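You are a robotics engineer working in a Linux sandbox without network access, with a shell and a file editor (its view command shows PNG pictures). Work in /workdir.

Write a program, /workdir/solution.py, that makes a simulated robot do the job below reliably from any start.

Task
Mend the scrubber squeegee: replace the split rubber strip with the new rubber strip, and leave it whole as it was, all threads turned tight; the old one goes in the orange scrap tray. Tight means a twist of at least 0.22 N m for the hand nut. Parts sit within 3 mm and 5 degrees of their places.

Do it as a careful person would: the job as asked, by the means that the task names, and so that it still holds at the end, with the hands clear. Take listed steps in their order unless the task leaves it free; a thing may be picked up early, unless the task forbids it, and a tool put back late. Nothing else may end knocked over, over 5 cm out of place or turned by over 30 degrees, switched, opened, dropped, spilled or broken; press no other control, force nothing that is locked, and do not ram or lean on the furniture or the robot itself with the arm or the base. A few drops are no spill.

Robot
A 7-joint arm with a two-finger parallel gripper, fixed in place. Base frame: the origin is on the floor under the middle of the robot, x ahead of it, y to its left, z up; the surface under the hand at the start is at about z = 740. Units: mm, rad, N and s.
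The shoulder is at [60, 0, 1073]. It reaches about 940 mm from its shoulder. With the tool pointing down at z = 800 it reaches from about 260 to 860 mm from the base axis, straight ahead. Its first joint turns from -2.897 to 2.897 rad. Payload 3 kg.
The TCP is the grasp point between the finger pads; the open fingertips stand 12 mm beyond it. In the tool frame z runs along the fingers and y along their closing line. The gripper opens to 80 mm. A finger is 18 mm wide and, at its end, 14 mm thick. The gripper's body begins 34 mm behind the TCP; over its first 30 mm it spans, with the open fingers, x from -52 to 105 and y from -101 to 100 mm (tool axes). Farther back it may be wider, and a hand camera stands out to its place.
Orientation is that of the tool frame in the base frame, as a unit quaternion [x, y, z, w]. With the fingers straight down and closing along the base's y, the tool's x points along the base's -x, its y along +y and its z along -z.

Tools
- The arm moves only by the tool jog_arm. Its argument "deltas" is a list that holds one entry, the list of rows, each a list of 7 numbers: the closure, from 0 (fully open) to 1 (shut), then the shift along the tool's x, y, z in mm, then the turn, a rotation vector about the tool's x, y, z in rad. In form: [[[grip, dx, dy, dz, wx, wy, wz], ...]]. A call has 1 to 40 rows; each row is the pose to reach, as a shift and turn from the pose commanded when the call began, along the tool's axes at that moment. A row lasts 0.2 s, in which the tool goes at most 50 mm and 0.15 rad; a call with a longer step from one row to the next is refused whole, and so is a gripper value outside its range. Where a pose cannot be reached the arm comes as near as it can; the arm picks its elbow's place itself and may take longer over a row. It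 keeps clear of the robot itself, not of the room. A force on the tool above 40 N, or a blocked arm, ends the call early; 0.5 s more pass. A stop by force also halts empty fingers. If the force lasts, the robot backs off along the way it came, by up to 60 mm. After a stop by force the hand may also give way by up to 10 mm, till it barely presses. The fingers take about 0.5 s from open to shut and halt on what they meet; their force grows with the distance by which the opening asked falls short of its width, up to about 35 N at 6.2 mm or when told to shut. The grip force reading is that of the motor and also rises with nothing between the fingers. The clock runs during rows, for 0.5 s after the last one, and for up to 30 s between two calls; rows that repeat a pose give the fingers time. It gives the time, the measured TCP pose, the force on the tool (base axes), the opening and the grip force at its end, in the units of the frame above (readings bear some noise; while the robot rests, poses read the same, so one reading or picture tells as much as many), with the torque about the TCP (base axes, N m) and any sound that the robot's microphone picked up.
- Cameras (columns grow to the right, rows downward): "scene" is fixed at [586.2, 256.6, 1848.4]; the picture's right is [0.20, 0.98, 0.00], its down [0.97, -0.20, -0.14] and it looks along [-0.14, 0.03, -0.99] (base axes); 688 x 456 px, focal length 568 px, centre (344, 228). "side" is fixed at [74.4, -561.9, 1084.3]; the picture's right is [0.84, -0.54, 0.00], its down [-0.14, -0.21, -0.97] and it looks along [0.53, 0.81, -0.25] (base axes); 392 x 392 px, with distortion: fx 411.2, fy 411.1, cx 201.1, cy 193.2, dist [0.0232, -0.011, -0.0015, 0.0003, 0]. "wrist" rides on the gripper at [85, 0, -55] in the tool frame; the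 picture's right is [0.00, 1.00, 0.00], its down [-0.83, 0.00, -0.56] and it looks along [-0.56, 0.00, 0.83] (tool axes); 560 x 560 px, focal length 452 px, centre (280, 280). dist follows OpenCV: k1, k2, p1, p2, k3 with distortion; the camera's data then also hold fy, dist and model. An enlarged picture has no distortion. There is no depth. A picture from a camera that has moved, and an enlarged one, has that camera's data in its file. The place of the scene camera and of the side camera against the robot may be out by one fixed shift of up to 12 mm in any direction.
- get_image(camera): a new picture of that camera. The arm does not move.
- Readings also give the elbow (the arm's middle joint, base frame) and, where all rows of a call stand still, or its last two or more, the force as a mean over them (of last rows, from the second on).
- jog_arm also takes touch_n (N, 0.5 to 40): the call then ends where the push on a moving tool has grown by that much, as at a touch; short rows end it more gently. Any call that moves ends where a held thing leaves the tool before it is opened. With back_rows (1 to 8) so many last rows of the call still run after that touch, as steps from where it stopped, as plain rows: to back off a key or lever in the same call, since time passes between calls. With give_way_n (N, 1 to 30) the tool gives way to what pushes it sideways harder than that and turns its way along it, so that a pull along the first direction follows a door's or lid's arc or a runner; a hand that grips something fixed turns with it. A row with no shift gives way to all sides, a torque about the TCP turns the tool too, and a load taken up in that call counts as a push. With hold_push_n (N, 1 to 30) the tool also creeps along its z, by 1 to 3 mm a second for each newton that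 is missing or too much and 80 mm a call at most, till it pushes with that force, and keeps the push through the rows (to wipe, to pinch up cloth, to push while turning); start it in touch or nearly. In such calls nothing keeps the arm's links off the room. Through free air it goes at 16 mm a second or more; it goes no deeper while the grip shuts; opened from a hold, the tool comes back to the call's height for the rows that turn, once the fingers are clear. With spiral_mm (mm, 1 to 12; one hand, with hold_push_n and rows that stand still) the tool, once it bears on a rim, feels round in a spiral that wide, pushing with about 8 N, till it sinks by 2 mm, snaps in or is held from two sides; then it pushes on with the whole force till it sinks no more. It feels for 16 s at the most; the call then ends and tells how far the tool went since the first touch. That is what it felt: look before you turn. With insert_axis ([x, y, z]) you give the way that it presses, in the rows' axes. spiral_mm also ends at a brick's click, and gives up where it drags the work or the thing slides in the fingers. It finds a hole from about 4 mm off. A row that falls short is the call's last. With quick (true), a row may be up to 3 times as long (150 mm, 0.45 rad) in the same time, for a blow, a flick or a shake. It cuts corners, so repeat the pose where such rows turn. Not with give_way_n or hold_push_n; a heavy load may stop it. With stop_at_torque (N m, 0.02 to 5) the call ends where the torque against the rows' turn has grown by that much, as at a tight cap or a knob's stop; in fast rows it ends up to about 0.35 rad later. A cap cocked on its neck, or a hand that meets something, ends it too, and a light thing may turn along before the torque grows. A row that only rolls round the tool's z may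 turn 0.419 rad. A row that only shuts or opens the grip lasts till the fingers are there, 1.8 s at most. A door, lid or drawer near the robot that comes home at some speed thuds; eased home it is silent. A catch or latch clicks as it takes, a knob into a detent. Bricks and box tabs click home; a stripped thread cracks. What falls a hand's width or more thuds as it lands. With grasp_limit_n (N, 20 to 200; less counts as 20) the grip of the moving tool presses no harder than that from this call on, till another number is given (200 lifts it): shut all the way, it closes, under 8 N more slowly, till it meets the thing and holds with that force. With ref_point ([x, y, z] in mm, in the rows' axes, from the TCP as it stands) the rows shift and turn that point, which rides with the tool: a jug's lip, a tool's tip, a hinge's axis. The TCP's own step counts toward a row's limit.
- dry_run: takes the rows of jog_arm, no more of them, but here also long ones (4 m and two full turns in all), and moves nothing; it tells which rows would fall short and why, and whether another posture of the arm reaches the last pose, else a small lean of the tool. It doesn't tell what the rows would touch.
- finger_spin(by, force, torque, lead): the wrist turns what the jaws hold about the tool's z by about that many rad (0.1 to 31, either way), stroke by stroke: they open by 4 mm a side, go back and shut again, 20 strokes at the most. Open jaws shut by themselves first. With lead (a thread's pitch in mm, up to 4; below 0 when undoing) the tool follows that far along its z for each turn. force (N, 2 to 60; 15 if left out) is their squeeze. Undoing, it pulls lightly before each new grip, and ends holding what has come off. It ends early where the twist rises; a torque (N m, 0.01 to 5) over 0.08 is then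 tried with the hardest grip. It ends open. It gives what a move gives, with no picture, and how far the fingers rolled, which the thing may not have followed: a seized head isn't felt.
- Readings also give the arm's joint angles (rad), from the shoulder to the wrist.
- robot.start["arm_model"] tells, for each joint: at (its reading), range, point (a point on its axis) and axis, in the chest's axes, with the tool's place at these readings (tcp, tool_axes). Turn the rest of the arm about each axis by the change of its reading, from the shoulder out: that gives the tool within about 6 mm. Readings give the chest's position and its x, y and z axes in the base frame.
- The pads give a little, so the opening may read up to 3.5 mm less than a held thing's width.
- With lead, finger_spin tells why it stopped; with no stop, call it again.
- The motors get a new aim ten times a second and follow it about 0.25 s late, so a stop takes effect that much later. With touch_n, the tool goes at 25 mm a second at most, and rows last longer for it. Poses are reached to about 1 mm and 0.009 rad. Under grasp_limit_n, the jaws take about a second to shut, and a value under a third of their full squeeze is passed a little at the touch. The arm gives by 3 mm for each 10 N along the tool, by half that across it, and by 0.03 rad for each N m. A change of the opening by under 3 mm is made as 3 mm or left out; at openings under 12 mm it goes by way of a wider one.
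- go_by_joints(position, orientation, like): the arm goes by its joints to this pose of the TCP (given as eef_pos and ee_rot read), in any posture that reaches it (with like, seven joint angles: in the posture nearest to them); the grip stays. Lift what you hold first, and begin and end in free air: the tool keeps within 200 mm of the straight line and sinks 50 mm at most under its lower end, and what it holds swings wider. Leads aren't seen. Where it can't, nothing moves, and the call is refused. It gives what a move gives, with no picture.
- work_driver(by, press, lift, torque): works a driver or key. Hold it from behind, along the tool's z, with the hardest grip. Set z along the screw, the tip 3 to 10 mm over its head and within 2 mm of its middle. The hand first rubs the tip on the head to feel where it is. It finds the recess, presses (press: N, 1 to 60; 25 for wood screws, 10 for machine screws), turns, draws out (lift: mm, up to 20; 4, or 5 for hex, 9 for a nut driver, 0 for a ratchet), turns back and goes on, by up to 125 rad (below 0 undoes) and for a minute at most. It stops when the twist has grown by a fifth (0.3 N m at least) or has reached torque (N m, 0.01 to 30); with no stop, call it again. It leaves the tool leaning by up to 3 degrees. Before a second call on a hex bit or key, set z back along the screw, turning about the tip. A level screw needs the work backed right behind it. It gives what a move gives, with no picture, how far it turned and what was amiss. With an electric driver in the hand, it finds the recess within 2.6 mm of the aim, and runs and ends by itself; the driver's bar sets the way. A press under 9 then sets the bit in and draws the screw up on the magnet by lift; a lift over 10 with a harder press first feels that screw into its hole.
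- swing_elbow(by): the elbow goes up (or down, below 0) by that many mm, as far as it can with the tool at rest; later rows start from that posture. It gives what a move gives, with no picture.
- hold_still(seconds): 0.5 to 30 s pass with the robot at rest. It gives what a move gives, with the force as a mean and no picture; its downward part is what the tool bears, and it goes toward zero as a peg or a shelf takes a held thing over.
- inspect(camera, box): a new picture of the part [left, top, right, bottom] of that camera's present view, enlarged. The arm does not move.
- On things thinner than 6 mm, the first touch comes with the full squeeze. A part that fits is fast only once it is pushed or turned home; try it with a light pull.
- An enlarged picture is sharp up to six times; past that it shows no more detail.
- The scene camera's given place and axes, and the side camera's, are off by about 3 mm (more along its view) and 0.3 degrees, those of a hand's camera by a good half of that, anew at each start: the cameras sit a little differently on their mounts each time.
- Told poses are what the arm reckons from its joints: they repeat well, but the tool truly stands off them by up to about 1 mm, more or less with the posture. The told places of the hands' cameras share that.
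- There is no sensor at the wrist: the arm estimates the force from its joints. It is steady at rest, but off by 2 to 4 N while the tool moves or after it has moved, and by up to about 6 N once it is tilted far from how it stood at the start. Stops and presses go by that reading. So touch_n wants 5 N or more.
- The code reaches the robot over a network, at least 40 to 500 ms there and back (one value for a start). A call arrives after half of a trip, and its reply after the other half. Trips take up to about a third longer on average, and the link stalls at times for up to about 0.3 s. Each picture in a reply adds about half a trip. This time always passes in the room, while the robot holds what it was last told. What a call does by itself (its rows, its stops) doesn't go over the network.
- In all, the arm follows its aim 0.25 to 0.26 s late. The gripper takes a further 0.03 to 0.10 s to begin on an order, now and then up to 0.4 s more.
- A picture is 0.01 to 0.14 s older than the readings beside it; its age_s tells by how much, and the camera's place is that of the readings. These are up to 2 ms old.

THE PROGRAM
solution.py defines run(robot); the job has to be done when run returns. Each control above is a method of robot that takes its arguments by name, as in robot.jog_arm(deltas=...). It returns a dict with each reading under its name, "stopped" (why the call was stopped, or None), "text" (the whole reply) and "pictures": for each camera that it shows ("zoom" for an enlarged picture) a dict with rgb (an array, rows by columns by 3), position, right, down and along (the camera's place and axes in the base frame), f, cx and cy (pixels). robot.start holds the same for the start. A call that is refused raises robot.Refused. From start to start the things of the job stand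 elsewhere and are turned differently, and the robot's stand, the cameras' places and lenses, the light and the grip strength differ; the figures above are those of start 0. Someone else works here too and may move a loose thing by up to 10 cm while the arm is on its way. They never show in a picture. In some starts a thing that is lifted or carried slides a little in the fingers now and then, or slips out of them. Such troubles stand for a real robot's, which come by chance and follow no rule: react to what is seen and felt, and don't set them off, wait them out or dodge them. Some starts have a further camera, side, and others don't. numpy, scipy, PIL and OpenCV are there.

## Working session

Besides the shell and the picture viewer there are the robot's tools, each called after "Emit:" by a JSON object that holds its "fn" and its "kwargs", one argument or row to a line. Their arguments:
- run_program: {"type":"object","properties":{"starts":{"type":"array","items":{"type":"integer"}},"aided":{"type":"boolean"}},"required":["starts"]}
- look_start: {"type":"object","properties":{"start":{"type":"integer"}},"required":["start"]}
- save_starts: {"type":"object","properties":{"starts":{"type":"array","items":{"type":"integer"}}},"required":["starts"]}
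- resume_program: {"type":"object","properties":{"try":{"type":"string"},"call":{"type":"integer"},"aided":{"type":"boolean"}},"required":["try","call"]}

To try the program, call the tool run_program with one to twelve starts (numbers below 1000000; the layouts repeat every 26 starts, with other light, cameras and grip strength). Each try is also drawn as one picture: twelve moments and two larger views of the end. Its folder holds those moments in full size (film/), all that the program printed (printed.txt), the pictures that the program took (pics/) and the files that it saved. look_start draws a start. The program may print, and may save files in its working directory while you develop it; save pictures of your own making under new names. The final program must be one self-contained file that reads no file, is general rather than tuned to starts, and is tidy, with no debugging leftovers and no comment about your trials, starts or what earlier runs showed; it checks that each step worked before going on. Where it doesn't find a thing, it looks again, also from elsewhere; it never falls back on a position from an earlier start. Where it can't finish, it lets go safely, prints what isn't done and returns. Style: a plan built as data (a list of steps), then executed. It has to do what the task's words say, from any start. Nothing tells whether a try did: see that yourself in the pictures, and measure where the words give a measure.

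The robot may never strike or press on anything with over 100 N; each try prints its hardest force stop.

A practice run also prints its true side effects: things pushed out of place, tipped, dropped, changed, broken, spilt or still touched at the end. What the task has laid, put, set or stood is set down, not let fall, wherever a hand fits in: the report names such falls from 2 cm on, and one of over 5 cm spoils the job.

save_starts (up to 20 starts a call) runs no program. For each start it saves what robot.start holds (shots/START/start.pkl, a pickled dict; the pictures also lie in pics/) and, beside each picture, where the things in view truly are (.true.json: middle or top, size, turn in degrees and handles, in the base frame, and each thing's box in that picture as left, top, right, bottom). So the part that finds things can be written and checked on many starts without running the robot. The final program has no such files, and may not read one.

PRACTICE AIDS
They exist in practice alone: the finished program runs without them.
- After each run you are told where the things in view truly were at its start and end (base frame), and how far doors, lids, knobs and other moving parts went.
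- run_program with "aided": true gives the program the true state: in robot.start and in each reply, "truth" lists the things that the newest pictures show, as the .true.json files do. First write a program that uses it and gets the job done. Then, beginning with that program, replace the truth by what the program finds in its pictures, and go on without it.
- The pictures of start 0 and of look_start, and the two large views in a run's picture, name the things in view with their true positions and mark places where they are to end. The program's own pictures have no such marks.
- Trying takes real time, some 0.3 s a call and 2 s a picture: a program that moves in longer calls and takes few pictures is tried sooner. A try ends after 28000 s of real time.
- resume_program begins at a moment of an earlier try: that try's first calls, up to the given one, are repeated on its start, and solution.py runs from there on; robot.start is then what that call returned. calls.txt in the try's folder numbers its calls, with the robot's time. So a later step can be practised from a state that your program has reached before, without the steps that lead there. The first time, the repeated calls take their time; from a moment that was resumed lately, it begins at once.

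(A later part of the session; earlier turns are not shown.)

```bash
cd /workdir; cat src/d_map.py src/e_arm.py
```

```text
# ---------------------------------------------------------------- room on the table

WRIST_REACH, ROLL_MIDDLE, BASE_RADIUS = 708.0, 1.25 * np.pi, 110.0
SQUEEGEE_BOX = (HALF_LENGTH, -30.0, 58.0)
SQUEEGEE_PARTS = ((HALF_LENGTH, -30.0, 15.0), (78.0, 15.0, 58.0))
REST_PARTS = ((0.0, (125.0, -17.0, 2.0)), (-125.0, (10.0, -43.0, 28.0)), (125.0, (10.0, -43.0, 28.0)))
HAND = np.array([[0, -60, 52], [0, -30, 52], [0, 0, 52], [0, 30, 52], [0, 60, 52], [40, 0, 45], [70, 0, 42]], float)
LEANING_HAND = np.array([[100, 0, 35], [50, 0, 35], *([u, v, 45] for u in (10, -45) for v in (-62, 0, 62)), [-100, 0, 60], [-160, 0, 60]], float)
DRAGS = np.array([(0, 0), *((0, v) for v in (-55, -35, -20, 20, 35, 55)), *((u, 0) for u in (-100, -60, 60, 100))], float)


def disc(size):
    return cv2.getStructuringElement(cv2.MORPH_ELLIPSE, (size, size))


def discs_at(discs, at, yaw):
    """Middles of discs given as (u, v, radius), for many places and yaws at once."""
    u, v = axes(yaw)
    return at[..., None, :] + discs[:, :1] * u[..., None, :] + discs[:, 1:2] * v[..., None, :]


def body_discs(thing, lead=0.0):
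    """Discs that cover a thing, from a point this far ahead of its middle."""
    if thing in NUTS:
        return np.array([[0.0, 0.0, 20.0]])
    return np.array([[u - lead, 0, breadth(thing) / 2 + 3] for u in np.linspace(10 - HALF_LENGTH, HALF_LENGTH - 10, 13)])


def finger_discs(opening, radius):
    return np.array([[0, side * (opening / 2 + 7), radius] for side in (-1, 1)])


def load_discs(thing, lead):
    """Discs that cover a thing, gripped this far ahead of its middle, and the open fingers beside it."""
    return np.vstack([body_discs(thing, lead), finger_discs(breadth(thing) + 20, 13)])


def wrist_distance(at, pointing=-Z):
    """How far the wrist is from the shoulder with the tool at a place and pointing some way."""
    flange = at - 207 * pointing - SHOULDER
    along = (flange * pointing).sum(-1)
    return np.hypot(along, np.sqrt((flange ** 2).sum(-1) - along ** 2) - 88)


def within_reach(at):
    while wrist_distance(at) > WRIST_REACH:
        at = at - 5 * axes(bearing(at - SHOULDER))[0]
    return at


def roll_middle(at):
    """The tool's heading at which its last joint is in the middle of its range."""
    return bearing(at - SHOULDER) + ROLL_MIDDLE


def unwrap(heading, at):
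    return roll_middle(at) + wrap(heading - roll_middle(at))


def shortfall(have, want):
    return np.maximum(want - have, 0) ** 2


class Table:
    """Clear top, edges and tall things of the table, from a scene view. Beyond its ends there may be walls."""
    CELL, HALF = 4.0, 220

    def __init__(self, view, squeegee, low_things):
        self.pose = Pose(level(squeegee.at, TABLE_Z), squeegee.yaw)
        logs = np.log(cv2.GaussianBlur(view.rgb, (0, 0), 1.3) + 4)
        slope = np.hypot(*(cv2.Scharr(logs, -1, *order, scale=1 / 32) for order in ((1, 0), (0, 1)))).max(-1)
        plain = view.from_above((slope < 0.026).astype(np.float32), self.pose, self.HALF, self.CELL) > 0.9
        chroma = cv2.blur(np.diff(view.from_above(logs, self.pose, self.HALF, self.CELL)), (3, 3))
        beside = self.cover([(squeegee, SQUEEGEE_BOX)], 45) & plain
        plain &= np.linalg.norm(chroma - np.median(chroma[beside], axis=0), axis=-1) < 0.08
        _, regions = cv2.connectedComponents(cv2.morphologyEx(plain.astype(np.uint8), cv2.MORPH_OPEN, disc(7)), connectivity=4)
        clear = np.isin(regions, np.flatnonzero(np.bincount(regions[beside])[1:] > 20) + 1)
        low = self.cover([(squeegee, SQUEEGEE_BOX), *low_things], 35)
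        top = np.zeros(clear.shape, np.uint8)
        cv2.fillConvexPoly(top, cv2.convexHull(cv2.findNonZero((clear | self.cover(low_things, 0)).astype(np.uint8))), 1)
        tall = cv2.morphologyEx((~clear & ~low).astype(np.uint8), cv2.MORPH_OPEN, disc(9))
        tall[:self.HALF] = 0
        tall[np.maximum.accumulate((top | self.cover(low_things, 70))[::-1])[::-1] == 0] = 1
        cv2.circle(tall, self.cells(SHOULDER).tolist(), int(BASE_RADIUS / self.CELL), 1, -1)
        self.clear, self.top, self.headroom = (self.distances(mask) for mask in (clear, top, tall == 0))
        self.berth = self.distances(~self.cover([(squeegee, SQUEEGEE_BOX)], 0))

    def cells(self, points):
        local = np.stack([(points - self.pose.at) @ axis for axis in axes(self.pose.yaw)], -1)
        return np.clip(np.rint(local / self.CELL) + self.HALF, 0, 2 * self.HALF).astype(np.int32)

    def cover(self, boxes, margin):
        mask = np.zeros((2 * self.HALF + 1,) * 2, np.uint8)
        for pose, box in boxes:
            cv2.fillConvexPoly(mask, self.cells(corners(pose, box, margin)), 1)
        return mask > 0

    def distances(self, mask):
        """The distance to a mask's border: above 0 inside it, below 0 outside."""
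        inside, outside = (cv2.distanceTransform(m.astype(np.uint8), cv2.DIST_L2, 5) for m in (mask > 0, mask == 0))
        return self.CELL * (inside - outside)

    def obstacles(self, boxes, squeegee, tray):
        """Distances from some low things, and from the squeegee and the tray's walls, where the fingers flare."""
        walls = self.cover([(tray, extent(TRAY))], 6) & ~self.cover([(tray, extent(TRAY))], -10)
        return self.distances(~(self.cover(boxes, -2) | self.cover([(squeegee, box) for box in SQUEEGEE_PARTS], 6) | walls))

    def clearances(self, field, discs, at, yaw):
        cells = self.cells(discs_at(discs, at, yaw))
        return field[cells[..., 1], cells[..., 0]] - discs[:, 2]

    def room(self, field, discs, at, yaw):
        return self.clearances(field, discs, at, yaw).min(-1)

    def drag_cost(self, field, flat, pose, shift):
        """Grows where a shift pushes a flat part into things or towards the table's edge."""
        way = spot(pose, 0, middle(flat)) + np.outer(np.linspace(0, 1, 5), shift)
        discs, yaws = body_discs(flat), np.full(len(way), pose.yaw)
        rooms = self.clearances(field, discs, way, yaws)
        return (0.3 * np.linalg.norm(shift) + shortfall(rooms, np.minimum(rooms[0], -5) - 4).sum()
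                + shortfall(self.room(self.top, discs, way, yaws)[-1], 0))

    def hand_cost(self, at, yaw, posts=()):
        """Grows where the hand, pointing down, nears tall things, posts or the ends of the arm's reach."""
        cost = shortfall(self.room(self.headroom, HAND, at, yaw), 15)
        middles = discs_at(HAND, at, yaw)
        for post in posts:
            cost = cost + 12 * shortfall((gap(middles, post) - HAND[:, 2]).min(-1), 12)
        cost = cost + 3 * shortfall(WRIST_REACH - wrist_distance(at), 5) + shortfall(gap(at, SHOULDER), 300)
        return cost + 3000 * shortfall(np.pi - np.abs(wrap(yaw - roll_middle(at))), 1.0)

    def best_spot(self, source, cost_of):
        """The place and heading for the hand over the clear top that cost least, with the way there from a source."""
        grid = 12.0 * np.mgrid[-45:46, -30:26].reshape(2, -1).T
        places = level(self.pose.at + grid @ np.array(axes(self.pose.yaw)), TABLE_Z + 15)
        places = places[self.room(self.clear, np.zeros((1, 3)), places, np.zeros(len(places))) > 20]
        best = (np.inf, None)
        for turn in np.radians(np.arange(-180, 180, 10)):
            cost = cost_of(places, np.full(len(places), source.yaw + turn)) + gap(places, source.at) + 60 * abs(turn)
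            if len(cost) and cost.min() < best[0]:
                best = (cost.min(), Pose(places[cost.argmin()], source.yaw + turn))
        Table.last = best[0]  # DEV
        if best[0] > 6000:
            raise Trouble("there is no free spot on the table")
        return best[1]

    def free_spot(self, thing, lead, source, posts, taken=()):
        """The best pose of the hand for setting a thing down: clear of the squeegee and of the table's edge."""
        discs, (berth, verge) = load_discs(thing, lead), (55, 75) if thing in NUTS else (100, 50)

        def cost_of(places, yaws):
            room = self.room(self.clear, discs, places, yaws)
            for point in taken:
                room = np.minimum(room, (gap(discs_at(discs, places, yaws), point) - discs[:, 2] - 25).min(-1))
            headroom = np.minimum(self.room(self.headroom, discs, places, yaws),
                                  self.room(self.headroom, discs, (places + source.at) / 2, (yaws + source.yaw) / 2))
            return (np.where(room < 0, np.inf, 4 * shortfall(room, 12)) + shortfall(headroom, 20)
                    + self.hand_cost(places, yaws, posts) + 0.5 * shortfall(WRIST_REACH - wrist_distance(places), 45)
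                    + 0.2 * shortfall(self.room(self.top, discs, places, yaws), verge)
                    + 0.06 * shortfall(self.room(self.berth, discs[:-2], places, yaws), berth))

        return self.best_spot(source, cost_of)

    def tipping_spot(self, field, source):
        """The best pose of the hand for tipping a nut over, with room for it to lean both ways."""
        def cost_of(places, yaws):
            rooms = [self.room(distances, LEANING_HAND, places, yaws) for distances in (field, self.headroom)]
            return (2 * shortfall(rooms[0], 12) + shortfall(rooms[1], 25) + self.hand_cost(places, yaws)
                    + 2 * shortfall(self.room(self.clear, body_discs(NUTS[0]), places, yaws), 30)
                    + shortfall(140 - np.abs(gap(places, SHOULDER) - 490), 0))

        return self.best_spot(source, cost_of)

    def half_way(self, discs, start, end):
        """A pose between two of the hand that keeps a carried thing over the table and off tall things."""
        first, last = unwrap(start.yaw, start.at), unwrap(end.yaw, end.at)
        grid = np.mgrid[-6:7, -6:7, 0:5].reshape(3, -1).T
        vias = (start.at + end.at) / 2 + 25.0 * grid * FLAT
        yaws = first + (last - first) * grid[:, 2] / 4
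        cost = gap(vias, start.at) + gap(vias, end.at) + 0.1 * gap(vias, (start.at + end.at) / 2) + 10 * np.abs(grid[:, 2] - 2)
        for at, yaw in ((start.at, first), (end.at, last)):
            for share in np.linspace(0.125, 1, 8):
                places, headings = at + share * (vias - at), yaw + share * (yaws - yaw)
                cost += 0.1 * (self.hand_cost(places, headings) + shortfall(self.room(self.headroom, discs, places, headings), 35))
                cost += 0.01 * shortfall(self.room(self.top, discs, places, headings), 10)
        return Pose(vias[cost.argmin()], yaws[cost.argmin()])



# ---------------------------------------------------------------- the arm

FINE_SHIFT, FINE_TURN = 1.0, 0.009
HOME_RADIUS, HOME_Z = 350.0, 1050.0
NUT_OPENING, LOWEST_ON_STUD = 47.0, NUT_SEAT_Z - 1.0


def upright(heading):
    """The tool's axes with the fingers pointing down and its x along a heading."""
    return frame(heading) * [1, -1, -1]


def heading_of(turn):
    return np.arctan2(turn[1, 0] + turn[0, 1], turn[0, 0] - turn[1, 1])


def rotation(vector):
    return Rotation.from_rotvec(vector).as_matrix()


def rotation_vector(turn):
    return Rotation.from_matrix(turn).as_rotvec()


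class Arm:
    """Moves of the tool to poses in the base frame. The aim is the pose last commanded."""

    def __init__(self, robot):
        self.robot, self.reading, self.closure = robot, robot.start, 0.0
        self.aim_at, self.aim_axes = self.at, self.axes
        self.loaded, self.met = False, 0.0

    @property
    def at(self):
        return np.array(self.reading["eef_pos"], float)

    @property
    def axes(self):
        return Rotation.from_quat(self.reading["ee_rot"]).as_matrix()

    @property
    def width(self):
        return self.reading["grip_width"]

    @property
    def twist(self):
        return self.reading["ft_torque"][2]

    def jog(self, rows, **options):
        """Run rows; True where they ended early by feel, as the options ask for."""
        rows = np.array(rows, float)
        self.reading, self.closure = self.robot.jog_arm(deltas=[rows.tolist()], **options), rows[-1, 0]
        stopped, short = self.reading["stopped"], any(key.startswith("out of reach") for key in self.reading)
        aim_at, aim_axes = self.aim_at + self.aim_axes @ rows[-1, 1:4], self.aim_axes @ rotation(rows[-1, 4:])
        shift, turn = self.at - aim_at, rotation_vector(self.axes @ aim_axes.T)
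        trust = 1.0 if stopped or short else 0.25
        self.aim_at = aim_at + shift * np.where(np.abs(shift) > 1.1 * FINE_SHIFT, 1.0, trust)
        self.aim_axes = rotation(turn * np.where(np.abs(turn) > FINE_TURN, 1.0, trust)) @ aim_axes
        if self.loaded and self.width < 15:
            self.loaded = False
            raise Trouble("the part slipped out of the fingers")
        if short:
            raise Trouble("a pose is out of reach")
        if stopped and not options:
            raise Trouble(stopped)
        return bool(stopped)

    def raise_elbow(self):
        """Bring the elbow back over the line from the shoulder to the tool, if it has swung aside."""
        aside = (np.array(self.reading["elbow"]) - SHOULDER) @ axes(bearing(self.at - SHOULDER))[1]
        if abs(aside) > 90:
            self.reading = self.robot.swing_elbow(by=200)
            log("    elbow raised", aside, np.array(self.reading["joint angles"]), self.at - self.aim_at, self.reading["text"][:150].replace("\n", " "))  # DEV

    def go(self, at, turn=None, pace=None, **options):
        """Go straight to a pose, turning the way round that the wrist allows; True where a touch ended it."""
        turn = self.aim_axes if turn is None else turn
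        pace = pace or (25.0 if self.loaded else 45.0)
        ends = []
        for place, tool in ((self.aim_at, self.aim_axes), (at, turn)):
            heading = unwrap(heading_of(tool), place)
            ends.append(np.r_[place, heading, rotation_vector(upright(heading).T @ tool)])
        way = ends[1] - ends[0]
        count = int(max(np.linalg.norm(way[:3]) / pace, np.linalg.norm(way[3:]) / 0.11)) + 1
        poses = np.linspace(*ends, count + 1)[1:]
        for part in np.array_split(poses, (count + 39) // 40):
            self.raise_elbow()
            rows = [[self.closure, *(pose[:3] - self.aim_at) @ self.aim_axes,
                     *rotation_vector(self.aim_axes.T @ upright(pose[3]) @ rotation(pose[4:]))] for pose in part]
            if self.jog(rows, **options):
                return True
        return False

    def sweep(self, azimuth, heading):
        """Go by the joints, elbow up, to a pose high over the table's edge in some direction from the shoulder."""
        at = level(SHOULDER + HOME_RADIUS * axes(azimuth)[0], HOME_Z)
        posture = [azimuth, -0.5, 0.0, 2.65, 0.0, 1.0, azimuth + np.pi - unwrap(heading, at)]
        self.reading = self.robot.go_by_joints(position=at.tolist(), like=[float(angle) for angle in posture],
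                                               orientation=Rotation.from_matrix(upright(heading)).as_quat().tolist())
        self.aim_at, self.aim_axes = self.at, self.axes
        if self.reading["stopped"]:
            raise Trouble(self.reading["stopped"])

    def feel(self, rise, touch=7.0):
        """Go slowly up, or down below 0, till a touch; tell how far short of the whole way it stopped."""
        goal = self.aim_at + rise * Z
        return abs(self.at[2] - goal[2]) if self.go(goal, pace=2.0, touch_n=touch) else 0.0

    def press(self, depth):
        """Go slowly down, pushing on past a light catch; tell how far short of the whole way it stopped."""
        short = self.feel(-depth, touch=6)
        return self.feel(-short, touch=11) if short else 0.0

    def feel_round(self):
        """Feel for a hole in a small spiral, and push in."""
        self.jog([[self.closure, 0, 0, 0, 0, 0, 0]] * 3, hold_push_n=9, spiral_mm=4)

    def drag(self, shift):
        """Press lightly on what the fingertips touch, and take it along."""
        shares = np.r_[0, 0, np.linspace(0, 1, int(np.linalg.norm(shift) / 3) + 2)]
        self.jog([[self.closure, *share * shift @ self.aim_axes, 0, 0, 0] for share in shares], hold_push_n=5)

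    def open(self, width):
        self.loaded = False
        self.jog([[1 - min(width, 80) / 80, 0, 0, 0, 0, 0, 0]])

    def shut(self, least, most):
        """Shut the fingers and note the width that they meet; open them again unless it is in a range."""
        opening = 80 * (1 - self.closure)
        self.jog([[1, 0, 0, 0, 0, 0, 0]])
        self.met = self.width
        if not least < self.met < most:
            self.open(opening)
            raise Trouble(f"the fingers shut to {self.met} mm, which is not the part's width")

    def screw(self, angle):
        """Turn a nut in the grip, following its thread; above 0 tightens."""
        count = int(abs(angle) / 0.4) + 1
        shares = [*np.arange(1, count + 1) / count, 1.0]
        sink = min(THREAD_PITCH * angle / (2 * np.pi), self.aim_at[2] - LOWEST_ON_STUD)
        shut = [[1, 0, 0, 0, 0, 0, 0]] if self.closure < 1 else []
        self.jog(shut + [[1, 0, 0, share * sink, 0, 0, share * angle] for share in shares])

    def swing(self, angle):
        """Let go of a nut and turn round it."""
        count = int(abs(angle) / 0.4) + 1
        self.jog([[1 - NUT_OPENING / 80, 0, 0, 0, 0, 0, share * angle] for share in [*np.arange(count + 1) / count, 1.0]])
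```

```bash
cd /workdir; sed -n 1,440p src/f_job.py
```

```text
# ---------------------------------------------------------------- the job

CRUISE_Z = 840.0
LEAD, NUT_GRIP_DEPTH, FINGERTIP = 40.0, 4.0, 12.0
GRIP_HEIGHT = {OLD: -1.0, NEW: -1.0, BAR: 2.7}
TIGHT_TWIST = 0.3
TIPPING_PITCHES = np.radians([52, -25])


def handy(lead, lean):
    """Whether a flat part can be laid on the studs with a grip this far ahead of its middle and leaning so much."""
    return LEAD - 12 < lead < LEAD + 35 and lean < 0.11


def opening_for(flat):
    return breadth(flat) + 9.0


def flat_grips(flat, at, turn, doubt=0.0):
    """Tool poses in reach for gripping a flat part, which may lie lower by some doubt, each with a cost."""
    for lead, pitch, roll in product([LEAD, 30, 55, 70, 90, *range(-140, 141, 20)], range(0, 21, 5), range(-10, 11, 5)):
        place = at + turn @ [lead, middle(flat), GRIP_HEIGHT[flat]]
        place[2] = max(place[2] - doubt, TABLE_Z + FINGERTIP + 1.1 + 0.15 * pitch + 0.8 * abs(roll))
        tool = upright(bearing(turn[:, 0])) @ rotation(np.radians([roll, -pitch, 0]))
        if wrist_distance(place, tool[:, 2]) <= WRIST_REACH:
            cost = abs(lead - LEAD) + 6 * max(abs(lead) - 90, 0) + 6 * pitch + 12 * abs(roll)
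            yield place, tool, cost + (0 if handy(lead, np.radians(pitch + 2 * abs(roll))) else 100)


def on_stud(top):
    """The tool's place for turning a nut on its stud, with the fingertips clear of the bar."""
    return level(top, max(top[2] - NUT_GRIP_DEPTH, LOWEST_ON_STUD))


def nut_grips(top, heading, slant=0.0):
    """Tool poses for gripping a nut, each with a cost: best at the given heading, the more so if it slants that way."""
    for turn in np.radians(np.arange(-180, 180, 15)):
        yield top - NUT_GRIP_DEPTH * Z, upright(heading + turn), 30 * abs(turn) + 200 * slant * np.sin(turn) ** 2


def lies_in(tray, pose):
    return (np.abs((corners(pose, extent(OLD)) - tray.at) @ frame(tray.yaw))[:, :2] <= [180, 55]).all()


class Job:
    """What is known about the things, and the actions that the plan is made of."""

    def __init__(self, robot):
        self.robot, self.arm = robot, Arm(robot)
        self.mount, self.scene_shift = np.zeros(6), np.zeros(3)
        self.mounted, self.loose, self.dropped, self.hold = [OLD, BAR, *NUTS], {}, set(), None
        self.squeegee = self.table = None
        self.homes, self.tried = {}, []

    def note(self, thing, pose=None, dropped=False, mounted=False):
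        """Record a thing as loose at a pose (dropped: it may lie anyhow), as mounted, or as neither."""
        self.mounted = [part for part in self.mounted if part is not thing] + [thing] * mounted
        self.dropped = self.dropped - {thing} | set([thing] * dropped)
        self.loose.pop(thing, None)
        if pose:
            self.loose[thing] = pose

    # ------------------------------------------------------------ looking

    def look(self):
        return View(self.robot.get_image(camera="wrist")["pictures"]["wrist"], self.mount, on_hand=True)

    def scene(self):
        view = View(self.robot.get_image(camera="scene")["pictures"]["scene"])
        view.at = view.at + self.scene_shift
        return view

    def lookouts(self):
        """Directions for the arm, those first in which it hides least of the table from the scene camera."""
        view = View(self.robot.start["pictures"]["scene"])
        work = view.on_plane(view.centre, TABLE_Z)
        ahead = bearing(work - SHOULDER)
        zone = np.array([work + 400 * side * axes(ahead)[1] - back * axes(ahead)[0] for side in np.linspace(-1, 1, 9) for back in (0, 200)])

        def hiding(azimuth):
            hand = level(SHOULDER + HOME_RADIUS * axes(azimuth)[0], HOME_Z)
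            shadows = view.on_plane(view.project(hand + np.outer([0, 120, 300], Z)), TABLE_Z)
            return shortfall(gap(shadows[:, None], zone).min(), 260) + 2000 * abs(azimuth - ahead)

        return sorted(set(np.clip(ahead + np.array([-1.3, -0.9, -0.45, 0.0, 0.45, 0.9, 1.3]), -1.9, 1.9)), key=hiding)

    def rise(self):
        """Take the hand up and back, clear of everything on the table."""
        arm = self.arm
        if arm.at[2] < HOME_Z - 100:
            with suppress(Trouble):
                arm.go(level(arm.aim_at, max(arm.aim_at[2], CRUISE_Z + 50)))
            with suppress(self.robot.Refused):
                arm.sweep(bearing(arm.at - SHOULDER), roll_middle(arm.at))

    def scenes(self):
        """Scene views with the arm out of the way in one direction after another."""
        self.rise()
        for lookout in self.lookouts()[:4]:
            with suppress(self.robot.Refused):
                self.arm.sweep(lookout, lookout + ROLL_MIDDLE)
            yield self.scene()

    def survey(self):
        """Find everything afresh; what stays unseen is looked for by the hand camera where it was last."""
        views, found = [], set() if OLD in [*self.mounted, *self.loose] else {TRAY}
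        for view in self.scenes():
            if self.table is None and not self.find_first(view):
                continue
            views.append(view)
            found |= {thing for thing in self.loose if thing not in found and self.find_again(thing, view)}
            if found >= set(self.loose):
                break
        if not views:
            raise Unseen("the squeegee, the new strip and the tray are not all to be seen")
        hidden = views[0].shadow(corners(pose, extent(thing), 5) for thing, pose in self.loose.items())
        pose, score = locate(views[0], squeegee_model(self.layers), self.squeegee, 130, 0.7, hidden)
        log("  survey squeegee", pose.at, np.degrees(pose.yaw), score)  # DEV
        if score > 0.6:
            self.squeegee = pose
        self.table = Table(views[0], self.squeegee, [(pose, extent(thing)) for thing, pose in self.loose.items()])

    def find_first(self, view):
        self.squeegee, score = locate(view, squeegee_model(self.layers), Pose(view.on_plane(view.centre, TABLE_Z), 0.0), 400, np.pi)
        for thing, top in ((NEW, REST_Z + NEW.thick), (TRAY, TRAY_RIM_Z)):
            near = Pose(level(self.squeegee.at, top), self.squeegee.yaw - np.pi / 2)
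            self.loose[thing], fit = locate(view, model_of(thing, top), near, 650, np.pi / 2)
            score = min(score, fit - 0.1)
        return score > 0.6

    def find_again(self, thing, view):
        """Look for a loose thing near its last place, then all over the table."""
        others = [self.place_of(nut) for nut in NUTS if thing in NUTS and nut is not thing]
        for reach, swing, least in ((12, 0.05, 0.8), (130, 0.7, 0.55), (450, np.pi / 2, 0.7)):
            pose = self.loose[thing]
            pose, score = locate(view, model_of(thing, pose.at[2]), pose, reach, 0 if thing in NUTS else swing, self.lookalike(thing, view), others)
            log("  survey" if score > least else "  unseen", thing.name, pose.at, np.degrees(pose.yaw), score)  # DEV
            if score > least:
                self.loose[thing] = pose
                return True
        return False

    def lookalike(self, thing, view):
        """Where a view shows the squeegee, which is as dark as the bar; a bar that fell may well lie on it."""
        outlines = [corners(Pose(level(self.squeegee.at, z), self.squeegee.yaw), (HALF_LENGTH, v, 45.0), 2)
                    for z, v in ((TABLE_Z, -32.0), (BEAM_Z, -15.0))]
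        return view.shadow([np.vstack(outlines)] if thing is BAR and thing not in self.dropped else [])

    @property
    def layers(self):
        return [part for part in self.mounted if part not in NUTS]

    @property
    def studs(self):
        return [spot(self.squeegee, u, 0, STUD_Z) for u in (-STUD_U, STUD_U)]

    @property
    def posts(self):
        """Points of the squeegee which the hand has to keep off when it is low: the studs, and the bar on them."""
        bar = [spot(self.squeegee, u, v) for u, v in product(np.linspace(-150, 150, 7), (-16, 16))]
        return bar if BAR in self.mounted else self.studs

    def place_of(self, nut):
        return self.loose[nut].at if nut in self.loose else spot(self.squeegee, nut.u, 0, NUT_SEAT_Z)

    def on_rest(self, thing):
        return thing is NEW and thing not in self.dropped and self.loose[NEW].at[2] > REST_Z

    def seat(self, flat):
        return Pose(level(self.squeegee.at, flat.seat + flat.thick), self.squeegee.yaw)

    def is_seated(self, flat, at, turn):
        """Whether a flat part lies in line with the studs and so low that they must go through its holes."""
        seat = self.seat(flat)
        return all((np.abs((at + u * turn[:, 0] - seat.at) @ frame(seat.yaw)) < [STUD_U + 30, 5, 3]).all() for u in (0, STUD_U))

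    def find_near(self, thing, guess, view, hidden=None):
        """A thing's pose in a view of the hand camera, by its colour."""
        pose, score = locate(view, model_of(thing, guess.at[2]), guess, 60, 0 if thing in NUTS else 0.3, hidden)
        log("  near", thing.name, pose.at, np.degrees(pose.yaw), score)  # DEV
        if score < (0.35 if thing in self.dropped and thing not in NUTS else 0.55):
            raise Missing(f"the {thing.name} is not where it was")
        return pose

    def look_from(self, point, heading, back, above):
        self.travel(within_reach(point - back * axes(heading)[0] + above * Z), upright(heading))
        return self.look()

    def find_nut(self, nut, heading):
        """The middle of a nut's top from two looks, which leave the hand over it."""
        top = self.place_of(nut)
        self.dropped |= {nut} & set(self.loose)
        high = self.look_from(top, heading, 50, 85)
        first = see_nut(high, self.find_near(nut, Pose(top, 0.0), high).at)
        low = self.look_from(first, heading, 0, 25)
        top = cross_rays([(high, first), (low, see_nut(low, first, 9.0))])
        log("  nut", first, top)  # DEV
        if shows_boss(low, top):
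            self.note(nut, Pose(top, heading), dropped=True)
            raise Flipped(f"the {nut.name} is upside down")
        if nut in self.loose and gap(top, spot(self.squeegee, nut.u)) < 6 and NUT_SEAT_Z - 2 < top[2] < NUT_FREE_Z + 2:
            self.note(nut, mounted=True)
        elif nut in self.loose:
            raised = bool(top[2] > TABLE_Z + nut.thick + 2.5)
            top[2] = top[2] if raised else TABLE_Z + nut.thick
            self.note(nut, Pose(top, heading), dropped=raised)
        return top

    def find_fallen(self, nut, heading):
        """The middle of a nut that may lie anyhow, the way from there to its hole's mouth, and whether it is on its side."""
        near = level(self.place_of(nut), BEAM_Z)
        views = [self.look_from(level(near, CRUISE_Z), heading, back, 30) for back in (40, -35)]
        centres, mouths, spreads = zip(*(see_knob(view, near) for view in views))
        centre, mouth = (cross_rays(zip(views, points)) for points in (centres, mouths))
        (narrow, wide), ways = np.linalg.eigh(spreads[0])
        log("  dropped nut", centre, mouth - centre, np.sqrt(narrow / wide), np.degrees(bearing(ways[:, 0])))  # DEV
        if not TABLE_Z < centre[2] < NUT_FREE_Z:
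            raise Unseen(f"the look at the {nut.name} makes no sense")
        on_side = narrow < 0.8 ** 2 * wide
        return centre, 8 * np.r_[ways[:, 0], 0] if on_side else mouth - centre, on_side

    def find_flat(self, flat):
        """Place and axes of a loose flat part, which may lie raised, aslant or upside down, from two looks."""
        pose, fell, lowest = self.loose[flat], flat in self.dropped, TABLE_Z + flat.thick
        high = self.look_from(spot(pose, 110), pose.yaw, 0, 150)
        try:
            self.loose[flat] = pose = self.find_near(flat, pose, high, self.lookalike(flat, high))
        except Missing:
            edge = flat._replace(front=middle(flat) - 4, back=middle(flat) + 4)
            self.note(flat, self.find_near(edge, Pose(level(pose.at, TABLE_Z + breadth(flat)), pose.yaw), high), dropped=True)
            raise Unseen(f"the {flat.name} stands on edge") from None
        at, turn = pose.at, frame(pose.yaw)
        if fell:
            at, turn = see_edges(high, flat, at, turn, 7.0)
            pose = self.find_near(flat, Pose(level(at, max(at[2], lowest)), pose.yaw), high)
            at, turn = (at + ((pose.at - at) @ turn[:, 0]) * turn[:, 0], turn) if at[2] > lowest else (pose.at, frame(pose.yaw))
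            log("  rough", at, np.degrees([bearing(turn[:, 0]), turn[2, 0]]), np.ravel(see_edges.last))  # DEV
        place, tool, _ = self.clearest(flat, flat_grips(flat, at, turn))
        self.travel(level(place, max(place[2] + 50, CRUISE_Z if fell else 0)), tool)
        low = self.look()
        at, turn = see_edges(low, flat, at, turn)
        try:
            at = see_hole(low, flat, at, turn)
        except Unseen:
            if not fell:
                raise
            with suppress(*() if self.tried else [Unseen]):
                at, turn = see_flipped(low, flat, at, turn)
        log("  flat", at, np.degrees([bearing(turn[:, 0]), turn[2, 0]]), np.ravel(see_edges.last))  # DEV
        if not TABLE_Z - 4 < at[2] - flat.thick < STUD_Z + 8 or abs(turn[2, 0]) > 0.35:
            raise Unseen(f"the look at the {flat.name} makes no sense")
        raised = bool((fell or pose.at[2] > lowest) and at[2] + HALF_LENGTH * abs(turn[2, 0]) > lowest + 4)
        if not raised:
            at, turn = level(at, lowest), frame(bearing(turn[:, 0]))
        if self.is_seated(flat, at, turn):
            self.note(flat, mounted=True)
        else:
            self.note(flat, Pose(at, bearing(turn[:, 0])), dropped=fell and raised)
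        if raised and not fell:
            self.homes[flat] = self.loose[flat]
        return at, turn

    def find_stud(self, u, view):
        return see_stud(view, spot(self.squeegee, u, 0, STUD_Z), BEAM_Z + sum(part.thick for part in self.layers))

    def find_studs(self, back, across):
        """Measure the squeegee's pose by its studs, with the hand about this far behind and beside each."""
        for behind in (back, back + 15, back - 15):
            views = []
            for u in (-STUD_U, STUD_U):
                self.travel(spot(self.squeegee, u - behind, across, CRUISE_Z - 10), self.tool_for(self.squeegee)[1])
                views.append(self.look())
            with suppress(Unseen):
                tops = [self.find_stud(u, view) for u, view in zip((-STUD_U, STUD_U), views)]
                log("  studs", tops, gap(*tops))  # DEV
                if abs(gap(*tops) - 2 * STUD_U) < 1.3:
                    self.squeegee = Pose(level(np.mean(tops, axis=0), TABLE_Z), bearing(tops[1] - tops[0]))
                    return
        raise Unseen("the studs are not where they should be")

    def see_held(self):
        """Measure how the held thing sits in the fingers, where it may have slid; tell its place and axes."""
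        view, (thing, offset, turn) = self.look(), self.hold
        at, turn = view.tool_at + view.tool_axes @ offset, view.tool_axes @ turn
        if thing in NUTS:
            at = see_nut(view, at + (2 - offset[2]) * view.tool_axes[:, 2], 11.0, view.tool_axes.T[1:])
        else:
            at, turn = see_edges(view, thing, at, turn, 6.0)
            at = see_hole(view, thing, at, turn)
        self.hold = self.hold._replace(offset=(at - view.tool_at) @ view.tool_axes, axes=view.tool_axes.T @ turn)
        log("  held", thing.name, self.hold.offset, np.degrees(rotation_vector(self.hold.axes @ upright(0))))  # DEV
        return at, turn

    def nut_top(self, swing):
        """The middle of the top of the nut between the fingers, seen before and after a swing round it."""
        sightings = []
        for angle in (0.0, swing):
            if angle:
                self.arm.swing(angle)
            view = self.look()
            sightings.append((view, see_nut(view, view.tool_at + NUT_GRIP_DEPTH * Z, 7.0, view.tool_axes.T[1:])))
        log("  nut top", cross_rays(sightings), self.arm.at)  # DEV
        return cross_rays(sightings)

    # ------------------------------------------------------------ moving and handling

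    def tool_for(self, pose):
        """The tool's pose that brings the held thing, level, to a pose."""
        if self.hold is None:
            return pose.at, upright(pose.yaw)
        turn = frame(pose.yaw) @ self.hold.axes.T
        return pose.at - turn @ self.hold.offset, turn

    @property
    def lead(self):
        """How far ahead of the held thing's middle the fingers are."""
        return -self.hold.offset @ self.hold.axes[:, 0]

    @property
    def lean(self):
        """How far the tool leans when the held thing is level."""
        return np.linalg.norm(self.hold.axes[:2, 2])

    def travel(self, at, turn):
        """Go to a pose of the tool: straight if it is near, else up, across the table and down."""
        arm = self.arm
        if arm.at[2] > HOME_Z - 20:
            arm.sweep(bearing(at - SHOULDER), heading_of(turn))
        start, end = Pose(arm.aim_at, heading_of(arm.aim_axes)), Pose(at, heading_of(turn))
        if gap(start.at, at) > 60 or abs(wrap(end.yaw - start.yaw)) > 0.3:
            heights = np.maximum([start.at[2], at[2]], CRUISE_Z)
            if start.at[2] < heights[0] - 12:
                arm.go(level(start.at, heights[0]))
            if gap(start.at, at) > 220 or self.hold and abs(wrap(end.yaw - start.yaw)) > 2:
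                via = self.table.half_way(load_discs(self.hold.thing, self.lead) if self.hold else HAND, start, end)
                arm.go(level(via.at, heights.mean()), frame(via.yaw - end.yaw) @ turn)
            if at[2] < heights[1] - 12:
                arm.go(level(at, heights[1]), turn)
        arm.go(at, turn)

    def obstacles(self, thing):
        boxes = [(pose, extent(other)) for other, pose in self.loose.items() if other not in (thing, TRAY)]
        rest = self.homes.get(NEW)
        if rest and rest.at[2] > REST_Z:
            boxes += [(Pose(spot(rest, u), rest.yaw), box) for u, box in REST_PARTS]
        return self.table.obstacles(boxes, self.squeegee, self.loose[TRAY])

    def clearest(self, thing, grips, opening=0.0, shift=0.0):
        """The best of some grips and its cost. With an opening, the room for fingers and hand counts, after some shift."""
        grips = list(grips)
        if not grips:
            raise Trouble(f"the {thing.name} is out of reach")
        places, tools, costs = (np.array(part) for part in zip(*grips))
        places, headings = places + shift, np.array([heading_of(tool) for tool in tools])
        if opening:
            room = self.table.room(self.obstacles(thing), finger_discs(opening, 9), places, headings)
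            costs = costs + 4 * np.minimum(shortfall(room, 4), 150)
            if not self.on_rest(thing):
                posts = self.posts if places[:, 2].min() < BEAM_Z else ()
                costs = costs + np.minimum(0.3 * self.table.hand_cost(places, headings, posts), 4000)
            for grip in self.tried:
                costs = costs + 1000 * (gap(places, grip.at) + 30 * np.abs(np.sin(headings - grip.yaw)) < 18)
        return places[costs.argmin()], tools[costs.argmin()], costs.min()

    def drag(self, flat, shift):
        """Press the shut fingertips on a loose flat part and take it along by a shift, if the hand has room for it."""
        arm, pose = self.arm, self.loose[flat]
        along, across, turns = np.mgrid[-130:131:10, -8:9:8, 0:4].reshape(3, -1)
        places, headings = spot(pose, along[:, None], middle(flat) + across[:, None], BEAM_Z), pose.yaw + turns * np.pi / 2
        costs = (np.abs(along) + 5 * np.abs(across) + 2 * shortfall(self.table.room(self.obstacles(flat), finger_discs(0, 8), places, headings), 0)
                 + sum(self.table.hand_cost(places + share * shift, headings, self.posts) for share in np.linspace(0, 1, 4)))
        place, heading = places[costs.argmin()], headings[costs.argmin()]
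        log("  press", shift @ frame(pose.yaw), along[costs.argmin()], across[costs.argmin()], turns[costs.argmin()], costs.min())  # DEV
        if costs.min() > 4000:
            return
        self.travel(level(place, CRUISE_Z + 5), upright(heading))
        arm.open(0)
        arm.feel(TABLE_Z + FINGERTIP + 1 - arm.aim_at[2], touch=6)
        touched, (u, v, _) = arm.at[2] - FINGERTIP, (place - self.squeegee.at) @ frame(self.squeegee.yaw)
        on_squeegee = abs(u) < HALF_LENGTH and -20 < v < 60 and touched < flat.seat + flat.thick + 3
        log("  touched", touched, u, v)  # DEV
        if touched > TABLE_Z + 2.5 and not on_squeegee:
            arm.drag(shift)
            self.note(flat, Pose(level(pose.at + shift, TABLE_Z + flat.thick), pose.yaw), dropped=True)
        arm.go(level(arm.aim_at, CRUISE_Z))
        arm.open(80)
        self.tried = []

    def way_out(self, flat):
        """The shift that gives the fingers room beside a loose flat part; none if they have it, or it would take things along."""
        pose, field = self.loose[flat], self.obstacles(flat)
        by_squeegee = pose.at[2] < TRAY_RIM_Z and self.table.room(self.table.berth, body_discs(flat), pose.at, pose.yaw) < 0
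        if lies_in(self.loose[TRAY], pose) or pose.at[2] > TABLE_Z + flat.thick and not by_squeegee and len(self.tried) < 3:
            return np.zeros(3)
        grips, shifts = list(flat_grips(flat, pose.at, frame(pose.yaw))), DRAGS @ np.array(axes(pose.yaw))
        costs = [self.clearest(flat, grips, opening_for(flat), shift)[2] + self.table.drag_cost(field, flat, pose, shift) for shift in shifts]
        costs[0] += 1000 if len(self.tried) > 1 else -250
        log("  drag costs", np.round(costs))  # DEV
        return shifts[np.argmin(costs)]

    def way_down(self, flat):
        """The shift across a flat part that brings it down where it stands on edge or leans: away from the squeegee."""
        pose, field = self.loose[flat], self.obstacles(flat)
        return min((side * axes(pose.yaw)[1] for side in (-45, 45)),
                   key=lambda shift: 0.1 * self.table.drag_cost(field, flat, pose, shift) - 10 * gap(pose.at + shift, spot(self.squeegee, 0, 10)))

    def push_over(self, flat):
        """Push over a flat part that stands on edge between the open fingers."""
        arm, pose, shift = self.arm, self.loose[flat], self.way_down(flat)
        arm.go(level(arm.aim_at, max(arm.aim_at[2], TABLE_Z + breadth(flat) + FINGERTIP - 10)))
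        arm.go(arm.aim_at + shift, pace=3.0, touch_n=8)
        self.note(flat, Pose(level(pose.at + shift / 2, TABLE_Z + flat.thick), pose.yaw), dropped=True)

    def find_free(self, flat):
        """Place and axes of a loose flat part, once it lies on its face with room for the fingers beside it."""
        for count in range(5):
            try:
                at, turn = self.find_flat(flat)
            except Unseen as unseen:
                log("  awry", unseen)  # DEV
                if isinstance(unseen, Missing) or flat not in self.dropped:
                    raise
                if count % 2:
                    self.drag(flat, self.way_down(flat))
                continue
            if flat in self.mounted or self.on_rest(flat) or not (shift := self.way_out(flat)).any():
                return at, turn
            self.drag(flat, shift)
        return self.find_flat(flat)

    def lower_onto(self, top_z, at, turn, opening):
        """Bring the open fingers down round a thing whose top is at some height."""
        self.tried.append(Pose(at, heading_of(turn)))
        self.arm.open(opening)
        self.travel(at + 25 * Z, turn)
        if self.arm.feel(at[2] - self.arm.aim_at[2]) > max(4.0, top_z - at[2] + FINGERTIP - 5):
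            raise Trouble("the fingers came down on something")
```

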